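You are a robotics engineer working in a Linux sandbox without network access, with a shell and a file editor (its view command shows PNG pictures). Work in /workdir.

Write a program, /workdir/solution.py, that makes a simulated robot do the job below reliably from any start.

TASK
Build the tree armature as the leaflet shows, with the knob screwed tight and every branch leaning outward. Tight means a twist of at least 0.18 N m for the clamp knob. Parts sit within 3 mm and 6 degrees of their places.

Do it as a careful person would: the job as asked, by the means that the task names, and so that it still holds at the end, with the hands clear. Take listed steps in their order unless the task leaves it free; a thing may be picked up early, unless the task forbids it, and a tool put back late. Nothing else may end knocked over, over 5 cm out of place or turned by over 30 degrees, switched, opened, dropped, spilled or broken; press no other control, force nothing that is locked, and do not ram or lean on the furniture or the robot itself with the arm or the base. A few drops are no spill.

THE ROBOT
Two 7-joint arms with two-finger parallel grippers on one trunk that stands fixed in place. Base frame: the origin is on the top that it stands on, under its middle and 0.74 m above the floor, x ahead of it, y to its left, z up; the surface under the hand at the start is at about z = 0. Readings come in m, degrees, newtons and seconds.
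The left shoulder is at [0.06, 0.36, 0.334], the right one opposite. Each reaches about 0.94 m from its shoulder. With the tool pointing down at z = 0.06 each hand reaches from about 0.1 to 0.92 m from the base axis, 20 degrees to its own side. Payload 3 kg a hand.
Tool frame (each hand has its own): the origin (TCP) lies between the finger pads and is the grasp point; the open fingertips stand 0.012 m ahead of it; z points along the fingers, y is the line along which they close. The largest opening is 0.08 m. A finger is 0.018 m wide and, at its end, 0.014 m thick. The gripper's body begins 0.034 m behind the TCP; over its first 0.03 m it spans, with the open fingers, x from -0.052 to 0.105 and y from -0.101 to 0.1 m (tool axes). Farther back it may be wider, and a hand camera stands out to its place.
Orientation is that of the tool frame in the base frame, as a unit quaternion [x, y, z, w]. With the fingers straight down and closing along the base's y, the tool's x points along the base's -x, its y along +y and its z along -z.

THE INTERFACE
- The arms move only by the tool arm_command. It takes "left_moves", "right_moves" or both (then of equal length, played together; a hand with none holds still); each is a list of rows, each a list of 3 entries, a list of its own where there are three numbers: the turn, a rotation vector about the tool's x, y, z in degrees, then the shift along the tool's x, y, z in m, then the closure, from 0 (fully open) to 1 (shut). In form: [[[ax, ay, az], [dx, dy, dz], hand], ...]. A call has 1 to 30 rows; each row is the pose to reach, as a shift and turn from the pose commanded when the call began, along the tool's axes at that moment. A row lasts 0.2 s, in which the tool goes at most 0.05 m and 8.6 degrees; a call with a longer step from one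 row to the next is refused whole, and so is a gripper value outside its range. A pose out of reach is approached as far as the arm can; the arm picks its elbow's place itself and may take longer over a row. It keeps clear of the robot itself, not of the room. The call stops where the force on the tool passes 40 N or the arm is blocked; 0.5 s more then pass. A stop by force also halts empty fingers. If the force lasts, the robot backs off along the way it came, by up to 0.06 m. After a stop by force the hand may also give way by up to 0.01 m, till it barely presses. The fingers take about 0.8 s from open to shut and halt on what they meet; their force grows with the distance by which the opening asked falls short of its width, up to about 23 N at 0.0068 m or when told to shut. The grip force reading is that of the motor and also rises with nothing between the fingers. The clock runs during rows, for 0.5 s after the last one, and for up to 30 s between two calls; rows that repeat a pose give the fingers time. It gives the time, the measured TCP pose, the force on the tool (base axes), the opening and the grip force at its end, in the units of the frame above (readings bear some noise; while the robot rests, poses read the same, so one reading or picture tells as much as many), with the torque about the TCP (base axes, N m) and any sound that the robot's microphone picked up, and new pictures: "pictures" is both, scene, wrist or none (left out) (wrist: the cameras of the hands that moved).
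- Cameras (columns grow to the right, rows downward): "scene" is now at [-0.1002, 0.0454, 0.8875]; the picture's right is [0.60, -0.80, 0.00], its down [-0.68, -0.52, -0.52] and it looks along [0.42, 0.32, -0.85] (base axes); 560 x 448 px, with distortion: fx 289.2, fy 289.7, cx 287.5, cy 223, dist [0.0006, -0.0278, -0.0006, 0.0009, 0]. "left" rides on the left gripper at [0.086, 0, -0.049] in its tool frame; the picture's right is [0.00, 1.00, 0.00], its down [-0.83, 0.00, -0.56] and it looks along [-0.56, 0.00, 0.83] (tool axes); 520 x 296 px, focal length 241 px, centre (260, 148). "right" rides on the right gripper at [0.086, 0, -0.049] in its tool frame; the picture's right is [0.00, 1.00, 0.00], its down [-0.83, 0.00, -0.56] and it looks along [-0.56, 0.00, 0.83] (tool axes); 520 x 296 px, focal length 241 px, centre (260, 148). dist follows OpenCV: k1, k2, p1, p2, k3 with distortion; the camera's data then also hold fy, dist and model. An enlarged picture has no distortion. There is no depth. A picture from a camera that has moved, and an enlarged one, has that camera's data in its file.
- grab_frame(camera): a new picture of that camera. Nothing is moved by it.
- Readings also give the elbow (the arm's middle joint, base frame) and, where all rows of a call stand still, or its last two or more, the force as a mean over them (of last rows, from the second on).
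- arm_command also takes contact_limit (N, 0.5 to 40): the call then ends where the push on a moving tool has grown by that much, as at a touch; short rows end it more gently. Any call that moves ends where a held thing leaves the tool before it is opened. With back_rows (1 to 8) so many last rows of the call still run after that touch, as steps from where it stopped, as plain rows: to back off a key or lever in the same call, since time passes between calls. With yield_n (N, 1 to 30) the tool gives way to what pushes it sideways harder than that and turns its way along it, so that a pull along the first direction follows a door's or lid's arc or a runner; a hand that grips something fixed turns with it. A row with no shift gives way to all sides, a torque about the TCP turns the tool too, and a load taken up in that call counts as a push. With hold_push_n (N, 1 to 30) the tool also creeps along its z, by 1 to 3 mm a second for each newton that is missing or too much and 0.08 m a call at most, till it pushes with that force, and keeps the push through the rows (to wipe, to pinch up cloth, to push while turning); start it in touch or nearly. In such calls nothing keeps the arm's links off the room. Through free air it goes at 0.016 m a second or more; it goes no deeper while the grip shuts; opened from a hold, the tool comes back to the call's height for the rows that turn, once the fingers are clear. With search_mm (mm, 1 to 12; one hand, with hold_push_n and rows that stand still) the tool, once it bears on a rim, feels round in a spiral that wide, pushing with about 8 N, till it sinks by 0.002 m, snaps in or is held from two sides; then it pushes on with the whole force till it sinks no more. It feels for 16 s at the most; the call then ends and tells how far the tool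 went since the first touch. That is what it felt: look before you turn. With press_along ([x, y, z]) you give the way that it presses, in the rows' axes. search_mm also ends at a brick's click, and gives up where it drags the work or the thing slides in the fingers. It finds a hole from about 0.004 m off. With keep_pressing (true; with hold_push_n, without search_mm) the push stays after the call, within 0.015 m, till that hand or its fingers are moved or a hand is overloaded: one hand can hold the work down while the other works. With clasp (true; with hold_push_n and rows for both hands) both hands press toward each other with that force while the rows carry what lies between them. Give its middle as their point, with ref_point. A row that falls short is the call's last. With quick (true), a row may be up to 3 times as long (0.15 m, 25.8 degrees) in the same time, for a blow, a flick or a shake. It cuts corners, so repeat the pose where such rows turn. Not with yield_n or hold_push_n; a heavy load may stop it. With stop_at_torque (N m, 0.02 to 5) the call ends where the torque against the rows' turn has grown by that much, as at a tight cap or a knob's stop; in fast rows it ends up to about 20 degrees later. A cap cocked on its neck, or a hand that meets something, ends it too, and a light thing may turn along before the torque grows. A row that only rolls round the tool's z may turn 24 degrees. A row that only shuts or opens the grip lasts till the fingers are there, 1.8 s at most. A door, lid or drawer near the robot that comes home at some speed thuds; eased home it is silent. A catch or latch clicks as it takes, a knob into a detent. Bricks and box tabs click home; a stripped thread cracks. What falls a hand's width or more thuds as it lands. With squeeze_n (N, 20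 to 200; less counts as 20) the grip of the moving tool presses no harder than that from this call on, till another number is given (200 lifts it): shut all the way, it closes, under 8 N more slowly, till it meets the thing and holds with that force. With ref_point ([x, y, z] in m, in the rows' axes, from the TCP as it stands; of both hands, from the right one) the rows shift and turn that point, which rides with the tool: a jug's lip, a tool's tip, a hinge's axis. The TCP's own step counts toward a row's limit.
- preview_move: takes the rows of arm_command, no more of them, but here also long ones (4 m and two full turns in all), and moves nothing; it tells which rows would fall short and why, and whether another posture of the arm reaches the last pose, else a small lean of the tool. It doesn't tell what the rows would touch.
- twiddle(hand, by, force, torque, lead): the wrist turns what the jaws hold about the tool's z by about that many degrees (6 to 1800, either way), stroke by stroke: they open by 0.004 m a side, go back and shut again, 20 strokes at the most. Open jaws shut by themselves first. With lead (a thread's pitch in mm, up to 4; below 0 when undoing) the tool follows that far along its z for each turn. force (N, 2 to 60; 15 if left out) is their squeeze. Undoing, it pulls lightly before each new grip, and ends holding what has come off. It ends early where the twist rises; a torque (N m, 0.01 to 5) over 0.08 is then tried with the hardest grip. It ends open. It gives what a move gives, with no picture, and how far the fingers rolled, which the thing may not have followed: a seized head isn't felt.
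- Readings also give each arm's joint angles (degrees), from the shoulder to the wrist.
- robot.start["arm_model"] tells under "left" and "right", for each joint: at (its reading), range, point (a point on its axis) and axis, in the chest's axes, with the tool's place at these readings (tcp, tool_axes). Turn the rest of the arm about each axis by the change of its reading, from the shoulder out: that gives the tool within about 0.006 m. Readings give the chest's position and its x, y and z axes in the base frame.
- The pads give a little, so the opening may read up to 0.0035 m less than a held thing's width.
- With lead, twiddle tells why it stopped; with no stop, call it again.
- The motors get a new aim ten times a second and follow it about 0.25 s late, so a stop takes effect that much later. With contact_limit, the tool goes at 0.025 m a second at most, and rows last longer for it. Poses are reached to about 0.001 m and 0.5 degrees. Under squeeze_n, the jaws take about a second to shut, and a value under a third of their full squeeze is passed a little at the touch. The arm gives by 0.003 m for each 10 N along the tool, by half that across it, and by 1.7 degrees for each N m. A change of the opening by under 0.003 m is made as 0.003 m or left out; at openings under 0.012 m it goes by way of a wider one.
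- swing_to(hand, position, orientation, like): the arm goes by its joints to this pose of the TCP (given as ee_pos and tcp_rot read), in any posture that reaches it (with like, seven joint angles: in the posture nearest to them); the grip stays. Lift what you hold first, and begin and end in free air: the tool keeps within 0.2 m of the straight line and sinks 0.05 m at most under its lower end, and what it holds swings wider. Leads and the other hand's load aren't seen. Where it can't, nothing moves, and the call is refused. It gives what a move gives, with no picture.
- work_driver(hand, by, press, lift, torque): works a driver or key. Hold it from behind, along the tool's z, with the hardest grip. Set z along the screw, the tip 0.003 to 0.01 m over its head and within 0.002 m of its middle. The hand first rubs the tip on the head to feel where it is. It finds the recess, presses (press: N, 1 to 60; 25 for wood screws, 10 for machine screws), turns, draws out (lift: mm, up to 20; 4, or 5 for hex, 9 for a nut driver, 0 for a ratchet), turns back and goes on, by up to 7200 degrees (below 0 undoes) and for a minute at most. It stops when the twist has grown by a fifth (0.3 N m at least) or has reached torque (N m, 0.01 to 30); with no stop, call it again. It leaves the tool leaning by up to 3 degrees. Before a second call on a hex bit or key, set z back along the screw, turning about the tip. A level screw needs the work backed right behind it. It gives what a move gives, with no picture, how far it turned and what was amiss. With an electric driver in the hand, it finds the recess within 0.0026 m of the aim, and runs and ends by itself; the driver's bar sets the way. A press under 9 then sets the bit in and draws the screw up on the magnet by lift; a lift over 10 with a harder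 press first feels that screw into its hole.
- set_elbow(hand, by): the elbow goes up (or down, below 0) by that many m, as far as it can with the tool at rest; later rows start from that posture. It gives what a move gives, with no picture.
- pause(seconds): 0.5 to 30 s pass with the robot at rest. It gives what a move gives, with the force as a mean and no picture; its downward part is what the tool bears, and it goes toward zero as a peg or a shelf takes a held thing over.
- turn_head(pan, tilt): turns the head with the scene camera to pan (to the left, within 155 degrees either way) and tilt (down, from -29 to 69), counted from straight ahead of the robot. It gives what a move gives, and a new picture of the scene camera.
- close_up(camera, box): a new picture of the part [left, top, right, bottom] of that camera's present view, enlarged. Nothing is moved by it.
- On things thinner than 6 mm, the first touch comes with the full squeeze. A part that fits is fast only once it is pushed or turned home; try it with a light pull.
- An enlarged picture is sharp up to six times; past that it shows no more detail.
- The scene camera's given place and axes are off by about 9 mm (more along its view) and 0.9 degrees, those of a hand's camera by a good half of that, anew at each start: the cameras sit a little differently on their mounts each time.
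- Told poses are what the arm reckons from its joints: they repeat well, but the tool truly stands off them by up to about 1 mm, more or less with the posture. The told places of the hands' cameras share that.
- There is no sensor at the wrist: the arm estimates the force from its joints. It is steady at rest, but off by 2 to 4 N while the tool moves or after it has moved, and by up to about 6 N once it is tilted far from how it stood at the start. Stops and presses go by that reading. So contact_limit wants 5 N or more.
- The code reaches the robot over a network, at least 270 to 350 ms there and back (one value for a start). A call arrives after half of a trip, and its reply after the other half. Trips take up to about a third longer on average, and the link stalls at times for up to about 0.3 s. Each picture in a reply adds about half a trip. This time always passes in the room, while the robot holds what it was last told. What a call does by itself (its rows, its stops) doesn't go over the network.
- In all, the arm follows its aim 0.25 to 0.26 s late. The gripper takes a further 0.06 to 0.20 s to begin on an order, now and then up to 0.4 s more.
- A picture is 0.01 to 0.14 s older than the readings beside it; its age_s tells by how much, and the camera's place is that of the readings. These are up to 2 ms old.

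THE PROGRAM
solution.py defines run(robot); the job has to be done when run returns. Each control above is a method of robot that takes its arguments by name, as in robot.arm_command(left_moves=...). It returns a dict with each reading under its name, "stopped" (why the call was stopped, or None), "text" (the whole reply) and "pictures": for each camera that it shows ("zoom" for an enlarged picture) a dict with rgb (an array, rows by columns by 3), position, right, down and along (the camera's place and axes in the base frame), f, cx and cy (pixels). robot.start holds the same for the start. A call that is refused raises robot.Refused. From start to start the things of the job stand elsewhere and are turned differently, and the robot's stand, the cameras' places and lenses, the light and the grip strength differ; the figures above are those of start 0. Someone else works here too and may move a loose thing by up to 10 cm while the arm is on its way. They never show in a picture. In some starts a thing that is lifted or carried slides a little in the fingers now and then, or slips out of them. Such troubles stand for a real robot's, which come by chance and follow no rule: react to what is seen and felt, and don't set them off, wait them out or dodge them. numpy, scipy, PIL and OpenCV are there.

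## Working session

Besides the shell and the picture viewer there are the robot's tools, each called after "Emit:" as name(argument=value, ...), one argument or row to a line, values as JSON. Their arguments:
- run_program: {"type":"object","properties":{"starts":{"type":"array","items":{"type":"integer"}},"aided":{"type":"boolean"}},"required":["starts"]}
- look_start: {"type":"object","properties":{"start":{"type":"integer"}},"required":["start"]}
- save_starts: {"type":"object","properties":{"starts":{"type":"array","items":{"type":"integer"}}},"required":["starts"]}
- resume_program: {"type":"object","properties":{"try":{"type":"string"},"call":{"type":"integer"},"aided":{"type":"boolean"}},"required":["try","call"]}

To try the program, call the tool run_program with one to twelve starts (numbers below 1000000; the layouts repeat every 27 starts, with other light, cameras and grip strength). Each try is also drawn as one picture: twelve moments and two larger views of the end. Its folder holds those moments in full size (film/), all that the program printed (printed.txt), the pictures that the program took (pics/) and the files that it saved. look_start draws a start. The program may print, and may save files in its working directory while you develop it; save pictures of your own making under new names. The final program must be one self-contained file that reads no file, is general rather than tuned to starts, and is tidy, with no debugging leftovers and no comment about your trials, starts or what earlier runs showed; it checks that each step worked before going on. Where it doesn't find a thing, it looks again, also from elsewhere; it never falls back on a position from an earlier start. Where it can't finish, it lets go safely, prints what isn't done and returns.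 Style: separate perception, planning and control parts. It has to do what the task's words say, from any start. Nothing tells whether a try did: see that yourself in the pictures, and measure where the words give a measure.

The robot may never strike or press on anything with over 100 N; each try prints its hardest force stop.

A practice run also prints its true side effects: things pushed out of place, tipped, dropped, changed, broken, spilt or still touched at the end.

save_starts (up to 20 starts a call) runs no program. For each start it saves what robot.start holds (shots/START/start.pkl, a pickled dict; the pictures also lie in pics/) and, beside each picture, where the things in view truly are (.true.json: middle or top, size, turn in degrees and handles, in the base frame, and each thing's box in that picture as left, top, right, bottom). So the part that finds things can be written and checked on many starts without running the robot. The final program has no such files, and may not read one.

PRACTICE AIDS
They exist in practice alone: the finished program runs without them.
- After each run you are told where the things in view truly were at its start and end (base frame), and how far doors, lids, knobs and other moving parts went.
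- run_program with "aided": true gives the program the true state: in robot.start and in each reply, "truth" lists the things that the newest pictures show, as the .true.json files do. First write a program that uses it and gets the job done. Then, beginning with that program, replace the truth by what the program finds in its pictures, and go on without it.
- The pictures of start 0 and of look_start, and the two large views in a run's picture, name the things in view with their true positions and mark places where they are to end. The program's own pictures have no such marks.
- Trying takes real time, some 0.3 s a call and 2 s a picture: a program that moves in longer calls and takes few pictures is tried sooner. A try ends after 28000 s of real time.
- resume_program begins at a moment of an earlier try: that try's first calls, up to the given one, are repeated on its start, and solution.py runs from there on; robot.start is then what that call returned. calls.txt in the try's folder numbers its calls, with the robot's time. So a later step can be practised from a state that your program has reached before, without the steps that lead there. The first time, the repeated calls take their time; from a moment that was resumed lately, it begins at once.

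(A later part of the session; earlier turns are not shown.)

```bash
cd /workdir/dev; cat tr.sh truth.py logwrap.py mk.sh; ls ../runs/025_start162 ../runs/025_start164; cat ../runs/025_start162/printed.txt | tail -30; grep -n -i "knob\|inject" ../runs/025_start162/trace.txt | head -60 | cut -c1-220
```

```text
#!/bin/bash
# tr.sh run from to [width]
awk -v a=$2 -v b=$3 '$1>=a && $1<=b' /workdir/runs/$1/trace.txt | grep -v "glide err\|FIND\|  swing\|  elbow" | sed 's/stopped in row \([0-9]*\) ([a-z]* hand): the force on the tool changed.*/touch \1/' | cut -c1-${4:-170}
from calls import *
run,name,a,b=sys.argv[1],sys.argv[2],int(sys.argv[3]),int(sys.argv[4]); C,F=read(run); last=None
for n in range(a,b+1):
    if isinstance(C[n][2],dict):
        T=[((1000*np.array(t['centre'])).round().astype(int).tolist(),t['yaw'],t['tilt']) for t in truth_of(C,n,name)]
        if T and T!=last: print(n,*T); last=T


# ---- development wrapper (not part of the final program)
import pickle as _pickle, traceback as _tb, time as _time
np.set_printoptions(precision=1, suppress=True, linewidth=200)
class _Log:
    def __init__(s, robot):
        s._r = robot; s.start = robot.start; s.Refused = robot.Refused; s._f = open('log.pkl', 'wb'); s._t = open('trace.txt', 'w'); s.n = -1; s.clock = 0; s._w('start', {}, robot.start)
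    def say(s, *a): print('%d %.0fs' % (s.n, s.clock), *a, file=s._t, flush=True)
    def _w(s, name, kw, r):
        if name != 'fit': s.n += 1
        if isinstance(r, dict):
            s.clock = r.get('clock', s.clock)
            r = dict(r); r['pictures'] = {k: dict(p, rgb=cv2.imencode('.png', p['rgb'], [cv2.IMWRITE_PNG_COMPRESSION, 1])[1]) for k, p in (r.get('pictures') or {}).items()}
        _pickle.dump((name, kw, r), s._f); s._f.flush()
    def __getattr__(s, name):
        def call(**kw):
            try: r = getattr(s._r, name)(**kw)
            except s.Refused as e:
                s._w(name, kw, str(e)); s.say('REFUSED', name, e); raise
            s._w(name, kw, r)
            if r.get('stopped') and not kw.get('contact_limit'): s.say('STOPPED', name, r['stopped'][:150])
            if name == 'set_elbow': s.say('  elbow', np.array(r[kw['hand'] + '_joint angles']))
            if 'fall short' in r['text']: s.say('  preview', r['text'][:200])
            for line in r['text'].split('\n'):
                if any(w in line for w in ('thud', 'click', 'crack', 'sound', 'leant')): s.say('SOUND', line[:120])
            return r
        return call
def _hook(cls, name, after):
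    f = getattr(cls, name)
    def g(*a, **k):
        try: r = f(*a, **k)
        except Trouble as e:
            if not getattr(e, 'told', 0): _L.say('TROUBLE', name, e); e.told = 1
            raise
        after(r, *a, **k); return r
    setattr(cls, name, g)
def _state(h): r = h.link.reading; return 'at %s F %s w %.1f' % (h.pose[:3, 3], np.array(r[h.side + '_contact_force']), h.opening)
def _install():
    fit0 = fit; last = []
    def fit1(*a, **k): m = fit0(*a, **k); last.append(m); return m
    globals()['fit'] = fit1
    refit0 = Scene.refit
    def refit1(s, view, thing, slack, pivot=None, whole=False):
        before = thing.pose; snap = [t.pose for t in s.things]; last.clear()
        ok = refit0(s, view, thing, slack, pivot, whole); m = max(last, key=lambda m: m.support); p = before if pivot is None else pivot
        _L._w('fit', dict(n=view.n, mount=view.camera.mount, white=view.camera.white, tool=view.tool, opening=view.opening, poses=snap, thing=s.things.index(thing), slack=slack, pivot=pivot, whole=whole,
                          members=[i for i, t in enumerate(s.things) if (t.rides_on(thing) if whole else t is thing)], result=m.pose, support=m.support, held=isinstance(thing.carrier, Hand)), None)
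        _L.say('  fit', 'held' if isinstance(thing.carrier, Hand) else '', thing.name, '%.2f/%d' % (m.support, m.count), difference(p, m.pose @ inverse(before) @ p), 'at', m.pose[:3, 3], '' if ok else 'FAILED'); return ok
    Scene.refit = refit1
    def looked(v, h, *a, **k): v.n = _L.n; v.opening = h.opening
    _hook(Hand, 'look', looked)
    _hook(Hand, 'glide', lambda r, h, g, *a, **k: np.abs(difference(h.pose, g)).max() > 0.6 and _L.say('  glide err', difference(g, h.pose)))
    _hook(Hand, 'feel', lambda r, h, g, *a, **k: _L.say('  feel err', difference(g, h.pose), _state(h), (r or '')[:60]))
    _hook(Hand, 'hop', lambda r, h, g, q: np.abs(q - h.link.reading[h.side + '_joint angles']).max() > 12 and _L.say('  swing', q, h.link.reading[h.side + '_joint angles']))
    _hook(Hand, 'screw', lambda r, h, *a, **k: _L.say('  screw', r, _state(h), h.link.reading['stopped']))
    _hook(Job, 'reach', lambda r, j, p, *a, **k: _L.say('REACH', p.name, r.hand.side, 'tilt %.0f yaw %.0f cost %.1f' % (180 - lean(r.goal), heading(r.goal), r.cost), np.array(r.hand.link.reading[r.hand.side + '_joint angles'])))
    _hook(Hand, 'grasp', lambda r, h, *a: _L.say('  grip', r, _state(h), h.link.reading[h.side + '_gripper_force']))
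    _hook(Job, 'insert', lambda r, j, h, st, seat, *a: _L.say('INSERT', st.part.name, r, a, 'tilt %.0f' % (180 - lean(h.pose)), difference(st.pose(seat, st.release), st.part.pose)))
    _hook(Hand, 'order', lambda *a, **k: None)
    _hook(Job, 'take', lambda *a, **k: None)
    _hook(Job, 'search', lambda r, j, *a, **k: None)
    _hook(Job, 'tighten', lambda r, j: _L.say('TIGHT', j.scene.knob.local[:3, 3]))
    _hook(Job, 'make_room', lambda r, j, p, *a: _L.say('MADE ROOM', p.name))
    _hook(Job, 'follow', lambda r, j, ro: r or _L.say('NOWAY', ro.hand.side, ro.cost, ro.goal is not None and ro.goal[:3, 3]))
    _hook(Job, 'mount', lambda r, j, st: _L.say('MOUNTED', st.part.name, 'wall %.0f' % (_time.time() - _T0)))
    _hook(Scene, 'find', lambda r, s, v, *a: v and _L.say('FIND', [(t.name[:9], t.pose[:2, 3].round()) for t in dict.fromkeys(x[1] for x in r) if t.pose is not None], 'missing', [t.name for t in s.missing()]))
    recover0 = Scene.recover
    def recover1(s, views, part, least):
        snap = [t.pose for t in s.things]; last.clear(); t0 = _time.time(); recover0(s, views, part, least)
        _L._w('fit', dict(n=-1, recover=_L.n, views=[(v.n, v.camera.mount, v.camera.white, v.tool, v.opening) for v in views], poses=snap, thing=s.things.index(part), likely=part.likely, missed=part.missed_at, result=part.pose, least=least), None)
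        top = sorted(last, key=lambda m: -m.support)[:4]
        _L.say('RECOVER', part.name, len(views), part.pose is not None and '%s lean %.0f' % (part.middle, lean(part.pose)), ['%.2f/%d %s' % (m.support, m.count, apply(m.pose, part.shape.middle).round()) for m in top], '%.0fs' % (_time.time() - t0))
    Scene.recover = recover1
    def drop(h, when):
        key = (h.load.name, when) if h.load else None
        if key in _DROPS:
            _DROPS.remove(key); _L.say('INJECTED DROP', key, h.load.middle)
            for c in (1 - min(h.opening + 25, 80) / 80, 1): h.link.call('arm_command', **{h.side + '_moves': [[[0, 0, 0], [0, 0, 0], c]] * 3})
            h.play([h.aim])
    swing0, load0 = Job.swing, Job.sight_load
    def swing1(j, ro): r = swing0(j, ro); drop(ro.hand, 'arrive'); return r
    _hook(Hand, 'raise_elbow', lambda r, h: drop(h, 'high'))
    _hook(Planner, 'can_swing', lambda r, p, h, *q: r or _L.say('  no direct swing' if len(q) == 2 else '  NO STONES', h.side, h.posture, q[-1], p.overstep(h, np.linspace(h.posture, q[-1], 10))))
    def load1(j, h): drop(h, 'hover'); return load0(j, h)
    Job.swing, Job.sight_load = swing1, load1
    glide0 = Hand.glide
    def glide1(h, g, *a):
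        lifting = h.load is not None and getattr(h, 'fresh', 0); h.fresh = 0
        if lifting and (h.load.name, 'low') in _DROPS: glide0(h, raised(h.aim, 40)); drop(h, 'low')
        r = glide0(h, g, *a)
        if lifting and (h.load.name, 'side') in _DROPS:
            a = _RNG.uniform(0, 6.3); glide0(h, shift(9 * np.cos(a), 9 * np.sin(a), _RNG.uniform(-30, 20)) @ h.aim @ turn(Y, _RNG.uniform(-8, 8))); drop(h, 'side')
        if lifting: drop(h, 'lift')
        return r
    Hand.glide = glide1
    _hook(Hand, 'grasp', lambda r, h, *a: setattr(h, 'fresh', r))
    _hook(Job, 'set_down', lambda r, j, st: _L.say('SET DOWN', st.part.name, st.part.pose is not None and st.part.middle))
    _hook(Scene, 'verify', lambda r, s, v, t: t.views and _L.say('  verified', t.name, r, t.middle, 'lean %.0f' % lean(t.pose)))
_PLANS = {}
_DROPS = []
_RANDOM = [(['long branch', 'short branch'], ['high', 'arrive']), (['post', 'knob', 'knob', 'medium ring', 'two-way hub', 'four-way hub', 'spacer'], ['high', 'arrive'])]
_run = run
def run(robot):
    global _L, _T0, _RNG
    _T0 = _time.time(); _L = _Log(robot); _install()
    _DROPS.extend(_PLANS.get(int(round(abs(sum(robot.start['right_ee_pos']) + 2 * sum(robot.start['left_ee_pos'])) * 200)), []))
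    _RNG = _rng = np.random.default_rng(int(abs(sum(robot.start['right_ee_pos']) + 2 * sum(robot.start['left_ee_pos'])) * 1e4))
    for _names, _whens in _RANDOM: _DROPS.append((str(_rng.choice(_names)), str(_rng.choice(_whens))))
    _L.say('PLAN', _DROPS)
    try: _run(_L)
    except Exception: _L.say(_tb.format_exc()); print(_tb.format_exc()[-100:])
    print('clock %.0f wall %.0f calls %d' % (_L.clock, _time.time() - _T0, _L.n))
#!/bin/bash
cd /workdir
cat src/a_geometry.py src/b_models.py src/c_perception.py src/c2_scene.py src/d1_kinematics.py src/d2_planner.py $(ls src/e_*.py src/f_*.py 2>/dev/null) > tmp/k.py
if [ "$1" = dev ]; then cat tmp/k.py dev/logwrap.py > solution.py; fi
if [ "$1" = final ]; then cp tmp/k.py solution.py; fi
../runs/025_start162:
calls.txt
film.png
log.pkl
printed.txt
solution.py
trace.txt

../runs/025_start164:
calls.txt
film.png
log.pkl
printed.txt
solution.py
trace.txt
Trying again: the four-way hub has slipped out of the left hand
Trying again: the fingers did not get round the two-way hub
Trying again: the knob has slipped out of the left hand
Trying again: the knob is not tight
Trying again: the knob is not tight
Trying again: the knob is not tight
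Trying again: the knob is not tight
Trying again: the knob is not tight
Trying again: the knob is not tight
Giving up: the knob is not tight
Not done: fit the long branch, fit the long branch, fit the long branch, fit the long branch, fit the short branch, fit the short branch, tighten the knob
clock 1706 wall 5936 calls 625
1:0 0s PLAN [('long branch', 'high'), ('knob', 'high')]
2:43 68s FIND [('leaflet', array([585., 438.])), ('holder', array([383., 637.])), ('large rin', array([200., 195.])), ('medium ri', array([162.,  80.])), ('small rin', array([184., 270.])), ('four-way ', array([377., 215
141:314 655s   fit  knob 0.73/75 [-1.  -0.1  0.8 -0.  -0.  -0.9] at [286.8 634.4   0.8] 
143:316 665s REACH knob left tilt 15 yaw -157 cost 0.1 [-44.7  18.2  -4.6 152.4 -13.1  23.6 -13.7]
145:319 672s INJECTED DROP ('knob', 'high') [286.9 634.6 315.4]
147:322 676s TROUBLE order the knob has slipped out of the left hand
148:328 683s FIND [] missing ['knob']
149:333 691s FIND [] missing ['knob']
150:338 701s RECOVER knob 3 False ['0.59/140 [307. 375.  -8.]', '0.59/109 [305. 377.  -4.]', '0.58/112 [302. 386.  10.]', '0.57/120 [302. 385.   7.]'] 10s
151:338 701s FIND [] missing ['knob']
152:343 717s RECOVER knob 4 False ['0.61/53 [240. 634. 280.]', '0.58/206 [302. 386.   7.]', '0.56/205 [302. 388.  10.]', '0.56/206 [301. 386.   7.]'] 11s
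153:343 717s FIND [] missing ['knob']
154:348 739s RECOVER knob 5 False ['0.69/85 [620. 644.  -3.]', '0.69/204 [303. 383.   5.]', '0.67/201 [302. 383.   5.]', '0.58/133 [630. 655.  -3.]'] 11s
155:348 739s FIND [] missing ['knob']
157:353 757s RECOVER knob 6 False ['0.70/200 [303. 382.   3.]', '0.69/204 [303. 383.   5.]', '0.67/201 [302. 383.   5.]', '0.56/145 [620. 663.  11.]'] 14s
158:353 757s FIND [] missing ['knob']
159:372 800s RECOVER knob 9 False ['0.86/94 [-28. -28.  24.]', '0.81/94 [-15. -32.  33.]', '0.76/154 [ 382. -151.   34.]', '0.58/164 [ 382. -143.   31.]'] 13s
160:372 800s FIND [] missing ['knob']
161:391 841s RECOVER knob 12 False ['0.64/102 [372. 138. 152.]', '0.63/333 [302. 385.   5.]', '0.63/334 [303. 386.   6.]', '0.62/341 [303. 385.   5.]'] 15s
162:391 841s FIND [] missing ['knob']
163:406 882s RECOVER knob 15 False ['0.64/347 [303. 386.   5.]', '0.64/102 [372. 138. 152.]', '0.63/347 [303. 386.   5.]', '0.62/342 [303. 386.   5.]'] 13s
164:406 882s FIND [] missing ['knob']
166:425 930s RECOVER knob 18 False ['0.72/322 [302. 386.   4.]', '0.69/237 [ 381. -148.   35.]', '0.66/342 [303. 386.   5.]', '0.65/328 [302. 386.   4.]'] 15s
167:425 930s FIND [] missing ['knob']
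168:435 959s RECOVER knob 20 [302.6 385.5   7.2] lean 1 ['0.72/322 [302. 386.   4.]', '0.69/308 [ 383. -149.   35.]', '0.66/342 [303. 386.   5.]', '0.65/328 [302. 386.   4.]'] 20s
171:445 999s   fit  knob 0.89/74 [-0.6  0.4 -6.3 -0.  -0.1 -2.3] at [301.8 385.9  -6.3] 
172:445 999s   verified knob True [301.8 385.9   3.7] lean 0
174:447 1016s REACH knob left tilt 30 yaw -161 cost 0.3 [-10.1  15.3   1.9 161.1   9.2  33.5   1.9]
178:456 1027s   fit held knob 0.73/67 [ 0.6  0.3 -0.4  0.6  0.6  2.1] at [402.1 145.5 218.9] 
180:458 1033s INSERT knob True ((0, 0),) tilt 30 [ 0.2  0.1 -3.9 -0.1  0.   0.1]
183:462 1037s   fit  knob 0.62/74 [-0.9 -0.4 -0.5  0.1 -1.2 -0.1] at [370.7 128.3 174.6] 
184:462 1037s MOUNTED knob wall 2302
187:469 1046s   fit  knob 0.61/75 [-3.9 -0.9 -2.7  3.4 -8.5 -1.1] at [367.4 125.8 171.5] 
189:471 1054s REACH knob left tilt 10 yaw -154 cost 0.2 [ 27.7 -13.7  13.2 157.8 -12.4  35.8  77.6]
213:484 1111s   fit  knob 0.56/74 [-3.  -2.2 -3.1  3.6 -3.8 -1.2] at [371.2 133.5 177.9] 
214:484 1111s TROUBLE tighten the knob is not tight
218:492 1122s   fit  knob 0.57/75 [-4.1 -2.2 -4.8  5.  -5.8  0.4] at [367.6 135.8 174.6] 
220:494 1131s REACH knob left tilt 12 yaw 147 cost 0.7 [ 33.5 -19.1   3.2 166.7  11.   21.1  -6.8]
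244:507 1176s   fit  knob 0.52/78 [-0.8 -0.9 -2.4  3.3 -2.9  1.4] at [369.3 134.8 176.3] FAILED
245:507 1176s TROUBLE tighten the knob is not tight
249:515 1187s   fit  knob 0.52/76 [-3.6  0.1 -3.4  1.5 -5.6  0.2] at [371.9 133.2 175.8] FAILED
251:517 1195s REACH knob left tilt 0 yaw 57 cost 0.0 [ 38.8 -14.4  -2.6 156.9  -0.6  37.6 -85.6]
275:530 1222s   fit  knob 0.64/75 [-3.6  2.7 -2.1 -1.9 -6.2 -4. ] at [374.2 132.5 177.1] 
276:530 1222s TROUBLE tighten the knob is not tight
280:536 1230s   fit  knob 0.59/74 [ -2.6   2.4  -4.8  -4.  -10.2   4.5] at [375.1 132.9 172.5] 
282:538 1238s REACH knob left tilt 6 yaw 58 cost 0.0 [ 40.8 -14.   -7.  157.4   7.1  36.5 -94.1]
303:551 1398s   fit  knob 0.56/76 [-3.6 -3.7 -3.9  5.8 -4.4 -0.4] at [368.5 131.6 178.6] 
304:551 1398s TROUBLE tighten the knob is not tight
307:559 1408s   fit  knob 0.61/76 [-2.1 -5.  -2.1  4.4 -1.6  4.5] at [364.6 133.7 177.6] 
309:561 1416s REACH knob left tilt 9 yaw 151 cost 0.4 [ 34.1 -19.3   3.1 165.5   1.5  24.5   7. ]
333:574 1462s   fit  knob 0.47/76 [-3.2  0.  -4.6  1.2 -5.5  2.9] at [371.7 133.8 176.6] FAILED
334:574 1462s TROUBLE tighten the knob is not tight
338:580 1470s   fit  knob 0.56/75 [-5.   0.5 -2.6  0.5 -5.7  0.2] at [372.2 135.2 178.9] 
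340:582 1477s REACH knob left tilt 6 yaw 87 cost 0.0 [ 45.2 -16.7 -11.6 160.3   2.7  32.6 -61.2]
364:595 1504s   fit  knob 0.54/75 [-4.1  0.1 -4.3  1.  -5.7  3.3] at [371.9 133.3 174.4] FAILED
365:595 1504s TROUBLE tighten the knob is not tight
369:603 1515s   fit  knob 0.64/75 [-1.8  2.  -3.3 -3.  -3.7  0.2] at [373.9 131.1 175.6] 
372:605 1523s REACH knob left tilt 5 yaw 57 cost 0.0 [ 38.2 -13.2  -3.7 156.4   6.6  38.  -93.5]
393:618 1695s   fit  knob 0.59/75 [-2.7 -2.8 -4.1  6.  -0.9 -1.1] at [366.4 135.1 178.1] 
394:618 1695s TROUBLE tighten the knob is not tight
```

```bash
cd /workdir/dev; python truth.py 025_start162 knob 310 625 | head -50; sed -n 185,215p ../runs/025_start162/trace.txt | cut -c1-260; grep -n -i "knob\|inject" ../runs/025_start164/trace.txt | head -40 | cut -c1-220;  python truth.py 025_start164 knob 200 625 | head -20; cat calls.py
```

```text
310 ([288, 635, 10], -171.0, 0)
318 ([288, 635, 90], -171.0, 0)
319 ([287, 635, 316], -171.0, 0)
448 ([302, 386, 10], 161.0, 180)
449 ([302, 386, 90], 161.0, 180)
450 ([378, 394, 322], 161.0, 180)
451 ([403, 145, 321], 170.0, 180)
452 ([403, 146, 321], 170.0, 180)
453 ([403, 146, 235], 170.0, 180)
457 ([372, 129, 235], 170.0, 180)
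458 ([371, 129, 187], 170.0, 180)
459 ([372, 128, 177], 168.0, 180)
472 ([377, 129, 177], 51.0, 178)
482 ([371, 129, 177], 51.0, 180)
483 ([370, 129, 177], 51.0, 179)
484 ([373, 129, 177], 51.0, 179)
485 ([372, 129, 177], 51.0, 180)
495 ([376, 127, 177], -172.0, 178)
496 ([376, 126, 177], -172.0, 178)
497 ([376, 127, 177], -172.0, 178)
505 ([373, 128, 177], -172.0, 179)
506 ([370, 129, 177], -172.0, 179)
507 ([369, 128, 177], -172.0, 179)
508 ([370, 128, 177], -172.0, 180)
509 ([371, 128, 177], -172.0, 180)
518 ([369, 127, 177], -158.0, 179)
519 ([370, 128, 177], -158.0, 180)
520 ([371, 128, 177], -158.0, 180)
539 ([371, 131, 177], -38.0, 179)
540 ([372, 129, 177], 81.0, 180)
541 ([366, 123, 177], -97.0, 177)
549 ([369, 126, 177], -97.0, 179)
550 ([373, 126, 177], -97.0, 179)
551 ([372, 126, 177], -97.0, 179)
552 ([371, 128, 177], -97.0, 180)
553 ([371, 129, 177], -97.0, 180)
562 ([372, 129, 177], 27.0, 180)
572 ([372, 128, 177], 27.0, 180)
583 ([372, 128, 177], 28.0, 180)
584 ([371, 128, 177], 28.0, 180)
606 ([370, 129, 177], 141.0, 179)
607 ([370, 129, 177], -99.0, 180)
608 ([365, 122, 177], -72.0, 177)
616 ([369, 126, 177], -72.0, 179)
617 ([368, 130, 177], -72.0, 179)
618 ([369, 130, 177], -72.0, 179)
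619 ([372, 129, 177], -72.0, 180)
620 ([371, 129, 177], -72.0, 180)
468 1046s   fit  board 0.74/74 [ 0.1 -0.2 -0.1 -0.  -0.  -0.1] at [370.6 129.3  -0.1] 
469 1046s   fit  post 0.79/365 [-0.2 -0.5 -0.3  0.5 -0.2 -0.6] at [371.2 129.1  25.3] 
469 1046s   fit  knob 0.61/75 [-3.9 -0.9 -2.7  3.4 -8.5 -1.1] at [367.4 125.8 171.5] 
471 1054s   feel err [ 0.2 -0.   0.1 -0.1  0.1 -0.2] at [364.9 123.2 190. ] F [0.  0.8 0.2] w 48.0 
471 1054s REACH knob left tilt 10 yaw -154 cost 0.2 [ 27.7 -13.7  13.2 157.8 -12.4  35.8  77.6]
472 1088s STOPPED twiddle the grip shut on nothing
472 1088s   screw False at [368.3 121.5 199.5] F [0.  1.7 0.3] w 0.0 the grip shut on nothing
473 1090s STOPPED twiddle the jaws are shut, and hold nothing
473 1090s   screw False at [368.3 121.5 199.5] F [0.  1.5 0.2] w 0.0 the jaws are shut, and hold nothing
474 1092s STOPPED twiddle the jaws are shut, and hold nothing
474 1092s   screw False at [368.3 121.5 199.5] F [0.  1.5 0.4] w 0.0 the jaws are shut, and hold nothing
475 1095s STOPPED twiddle the jaws are shut, and hold nothing
475 1095s   screw False at [368.3 121.5 199.5] F [0.  1.5 0.4] w 0.0 the jaws are shut, and hold nothing
476 1097s STOPPED twiddle the jaws are shut, and hold nothing
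476 1097s   screw False at [368.3 121.5 199.5] F [0.  1.5 0.2] w 0.0 the jaws are shut, and hold nothing
477 1100s STOPPED twiddle the jaws are shut, and hold nothing
477 1100s   screw False at [368.3 121.5 199.5] F [-0.1  1.4  0.4] w 0.0 the jaws are shut, and hold nothing
478 1102s STOPPED twiddle the jaws are shut, and hold nothing
478 1102s   screw False at [368.3 121.5 199.5] F [-0.1  1.4  0.3] w 0.0 the jaws are shut, and hold nothing
479 1104s STOPPED twiddle the jaws are shut, and hold nothing
479 1104s   screw False at [368.3 121.5 199.5] F [0.1 1.4 0.2] w 0.0 the jaws are shut, and hold nothing
480 1107s STOPPED twiddle the jaws are shut, and hold nothing
480 1107s   screw False at [368.3 121.5 199.5] F [0.  1.4 0.4] w 0.0 the jaws are shut, and hold nothing
481 1109s STOPPED twiddle the jaws are shut, and hold nothing
481 1109s   screw False at [368.3 121.5 199.5] F [0.1 1.4 0.4] w 0.0 the jaws are shut, and hold nothing
482 1111s   glide err [ 0.7 -0.3  0.2 -0.  -0.3 -0. ]
483 1111s   fit  board 0.83/88 [-1.3 -0.3 -0.1  0.  -0.  -0.3] at [370.6 128.5  -0.1] 
484 1111s   fit  post 0.78/376 [-0.7  1.1 -0.1 -0.8 -0.3  0. ] at [370.8 129.4  25.4] 
484 1111s   fit  knob 0.56/74 [-3.  -2.2 -3.1  3.6 -3.8 -1.2] at [371.2 133.5 177.9] 
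484 1111s TROUBLE tighten the knob is not tight
486 1116s   glide err [ 1.4 -0.6  0.2 -0.1  0.1  0.1]
1:0 0s PLAN [('long branch', 'high'), ('knob', 'arrive')]
3:43 66s FIND [('leaflet', array([630., 274.])), ('holder', array([458., 498.])), ('large rin', array([147.,  95.])), ('medium ri', array([309., -74.])), ('small rin', array([221., 123.])), ('four-way ', array([392.,  95
116:256 478s   fit  knob 0.88/52 [-0.1 -0.7 -0.   0.  -0.   0. ] at [160.1 482.1  -0. ] 
118:258 488s REACH knob left tilt 52 yaw -148 cost 0.5 [-44.2  19.8   0.9 160.7 -12.1  51.4   0.6]
120:262 498s INJECTED DROP ('knob', 'arrive') [452.3 150.  315.3]
122:265 503s TROUBLE order the knob has slipped out of the left hand
123:271 510s FIND [] missing ['knob']
124:276 517s FIND [] missing ['knob']
125:281 525s RECOVER knob 3 [513.3 188.8  14.8] lean 90 ['0.86/249 [513. 189.  15.]', '0.77/58 [ 376. -251.   -5.]', '0.71/60 [407. 174. 125.]', '0.70/94 [409. 176. 147.]'] 8s
128:281 525s TROUBLE make_room the knob is out of reach
129:286 543s FIND [] missing ['knob']
130:291 550s FIND [] missing ['knob']
131:296 558s RECOVER knob 3 [513.6 188.7  15.1] lean 90 ['0.88/59 [ 371. -179.   70.]', '0.84/253 [514. 189.  15.]', '0.84/253 [514. 189.  15.]', '0.84/252 [514. 189.  15.]'] 13s
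134:296 558s TROUBLE make_room the knob is out of reach
135:301 576s FIND [] missing ['knob']
136:306 583s FIND [] missing ['knob']
137:311 590s RECOVER knob 3 False ['0.88/252 [514. 189.  15.]', '0.88/252 [514. 189.  15.]', '0.88/252 [514. 189.  15.]', '0.88/252 [514. 189.  15.]'] 10s
138:311 590s FIND [] missing ['knob']
139:316 607s RECOVER knob 4 [513.6 188.6  14.6] lean 89 ['0.88/331 [514. 189.  15.]', '0.88/331 [514. 189.  15.]', '0.88/331 [514. 189.  15.]', '0.88/331 [514. 189.  15.]'] 14s
142:316 607s TROUBLE make_room the knob is out of reach
143:321 628s FIND [] missing ['knob']
144:326 636s FIND [] missing ['knob']
145:331 643s RECOVER knob 3 False ['0.88/252 [513. 189.  15.]', '0.87/231 [513. 189.  14.]', '0.87/231 [513. 189.  14.]', '0.87/231 [513. 189.  14.]'] 17s
146:331 643s FIND [] missing ['knob']
148:336 665s RECOVER knob 4 [513.2 192.   10. ] lean 0 ['0.88/331 [513. 189.  15.]', '0.88/331 [513. 189.  15.]', '0.88/331 [513. 189.  15.]', '0.88/331 [513. 189.  15.]'] 18s
151:336 665s TROUBLE make_room the knob is out of reach
152:341 691s FIND [] missing ['knob']
153:346 699s FIND [] missing ['knob']
154:351 706s RECOVER knob 3 False ['0.87/242 [514. 189.  15.]', '0.86/247 [514. 189.  14.]', '0.85/253 [514. 189.  15.]', '0.85/250 [513. 189.  14.]'] 11s
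155:351 706s FIND [] missing ['knob']
156:356 725s RECOVER knob 4 [513.5 188.8  15.1] lean 89 ['0.88/331 [514. 189.  15.]', '0.87/331 [514. 189.  15.]', '0.87/331 [513. 189.  15.]', '0.87/331 [513. 189.  15.]'] 15s
159:356 725s TROUBLE make_room the knob is out of reach
160:361 749s FIND [] missing ['knob']
161:366 756s FIND [] missing ['knob']
162:371 764s RECOVER knob 3 False ['0.90/60 [ 373. -207.   40.]', '0.88/240 [514. 189.  15.]', '0.88/232 [514. 189.  16.]', '0.87/253 [514. 189.  15.]'] 12s
163:371 764s FIND [] missing ['knob']
164:376 783s RECOVER knob 4 [513.6 189.1  15.4] lean 89 ['0.87/332 [514. 189.  15.]', '0.87/331 [514. 189.  15.]', '0.87/331 [514. 189.  15.]', '0.87/331 [514. 189.  16.]'] 13s
167:376 783s TROUBLE make_room the knob is out of reach
256 ([160, 483, 10], -156.0, 0)
259 ([160, 483, 10], -157.0, 0)
260 ([160, 483, 90], -157.0, 0)
261 ([262, 608, 315], -157.0, 0)
262 ([453, 151, 315], 146.0, 1)
263 ([514, 189, 15], -176.0, 90)
from fits import *
def tool(st,h): return frame(1000*np.array(st[h+'_ee_pos']),Rotation.from_quat(st[h+'_tcp_rot']).as_matrix())
def ps(p): return '%s yaw %.0f tilt %.0f'%(p[:3,3].round(),heading(p),180-lean(p))
if __name__=='__main__':
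  for a in sys.argv[1:]:
    run,*ns=a.split(':'); C,F=read(run); print(run)
    for n in [m for n in ns for m in range(int(n.split('-')[0]),int(n.split('-')[-1])+1)]:
        name,kw,r=C[n]; h=kw.get('hand') or ('left' if 'left_moves' in kw else 'right')
        if name in('close_up','preview_move'): continue
        st=[c[2] for c in C[:n] if isinstance(c[2],dict) and 'left_ee_pos' in c[2]][-1]
        if isinstance(r,str): print(n,name,r); continue
        print(n,name[:5],h[0],ps(tool(r,h)),np.array(r[h+'_joint angles']).round(),'like %s'%np.array(kw['like']).round() if 'like' in kw else '',*[l[:200] for l in r['text'].split('\n') if not l.startswith(('left_','right_','chest','head','clock','stops','left joints','right joints'))])Traceback (most recent call last):
  File "/workdir/dev/truth.py", line 4, in <module>
    if isinstance(C[n][2],dict):
                  ~^^^
IndexError: list index out of range
```

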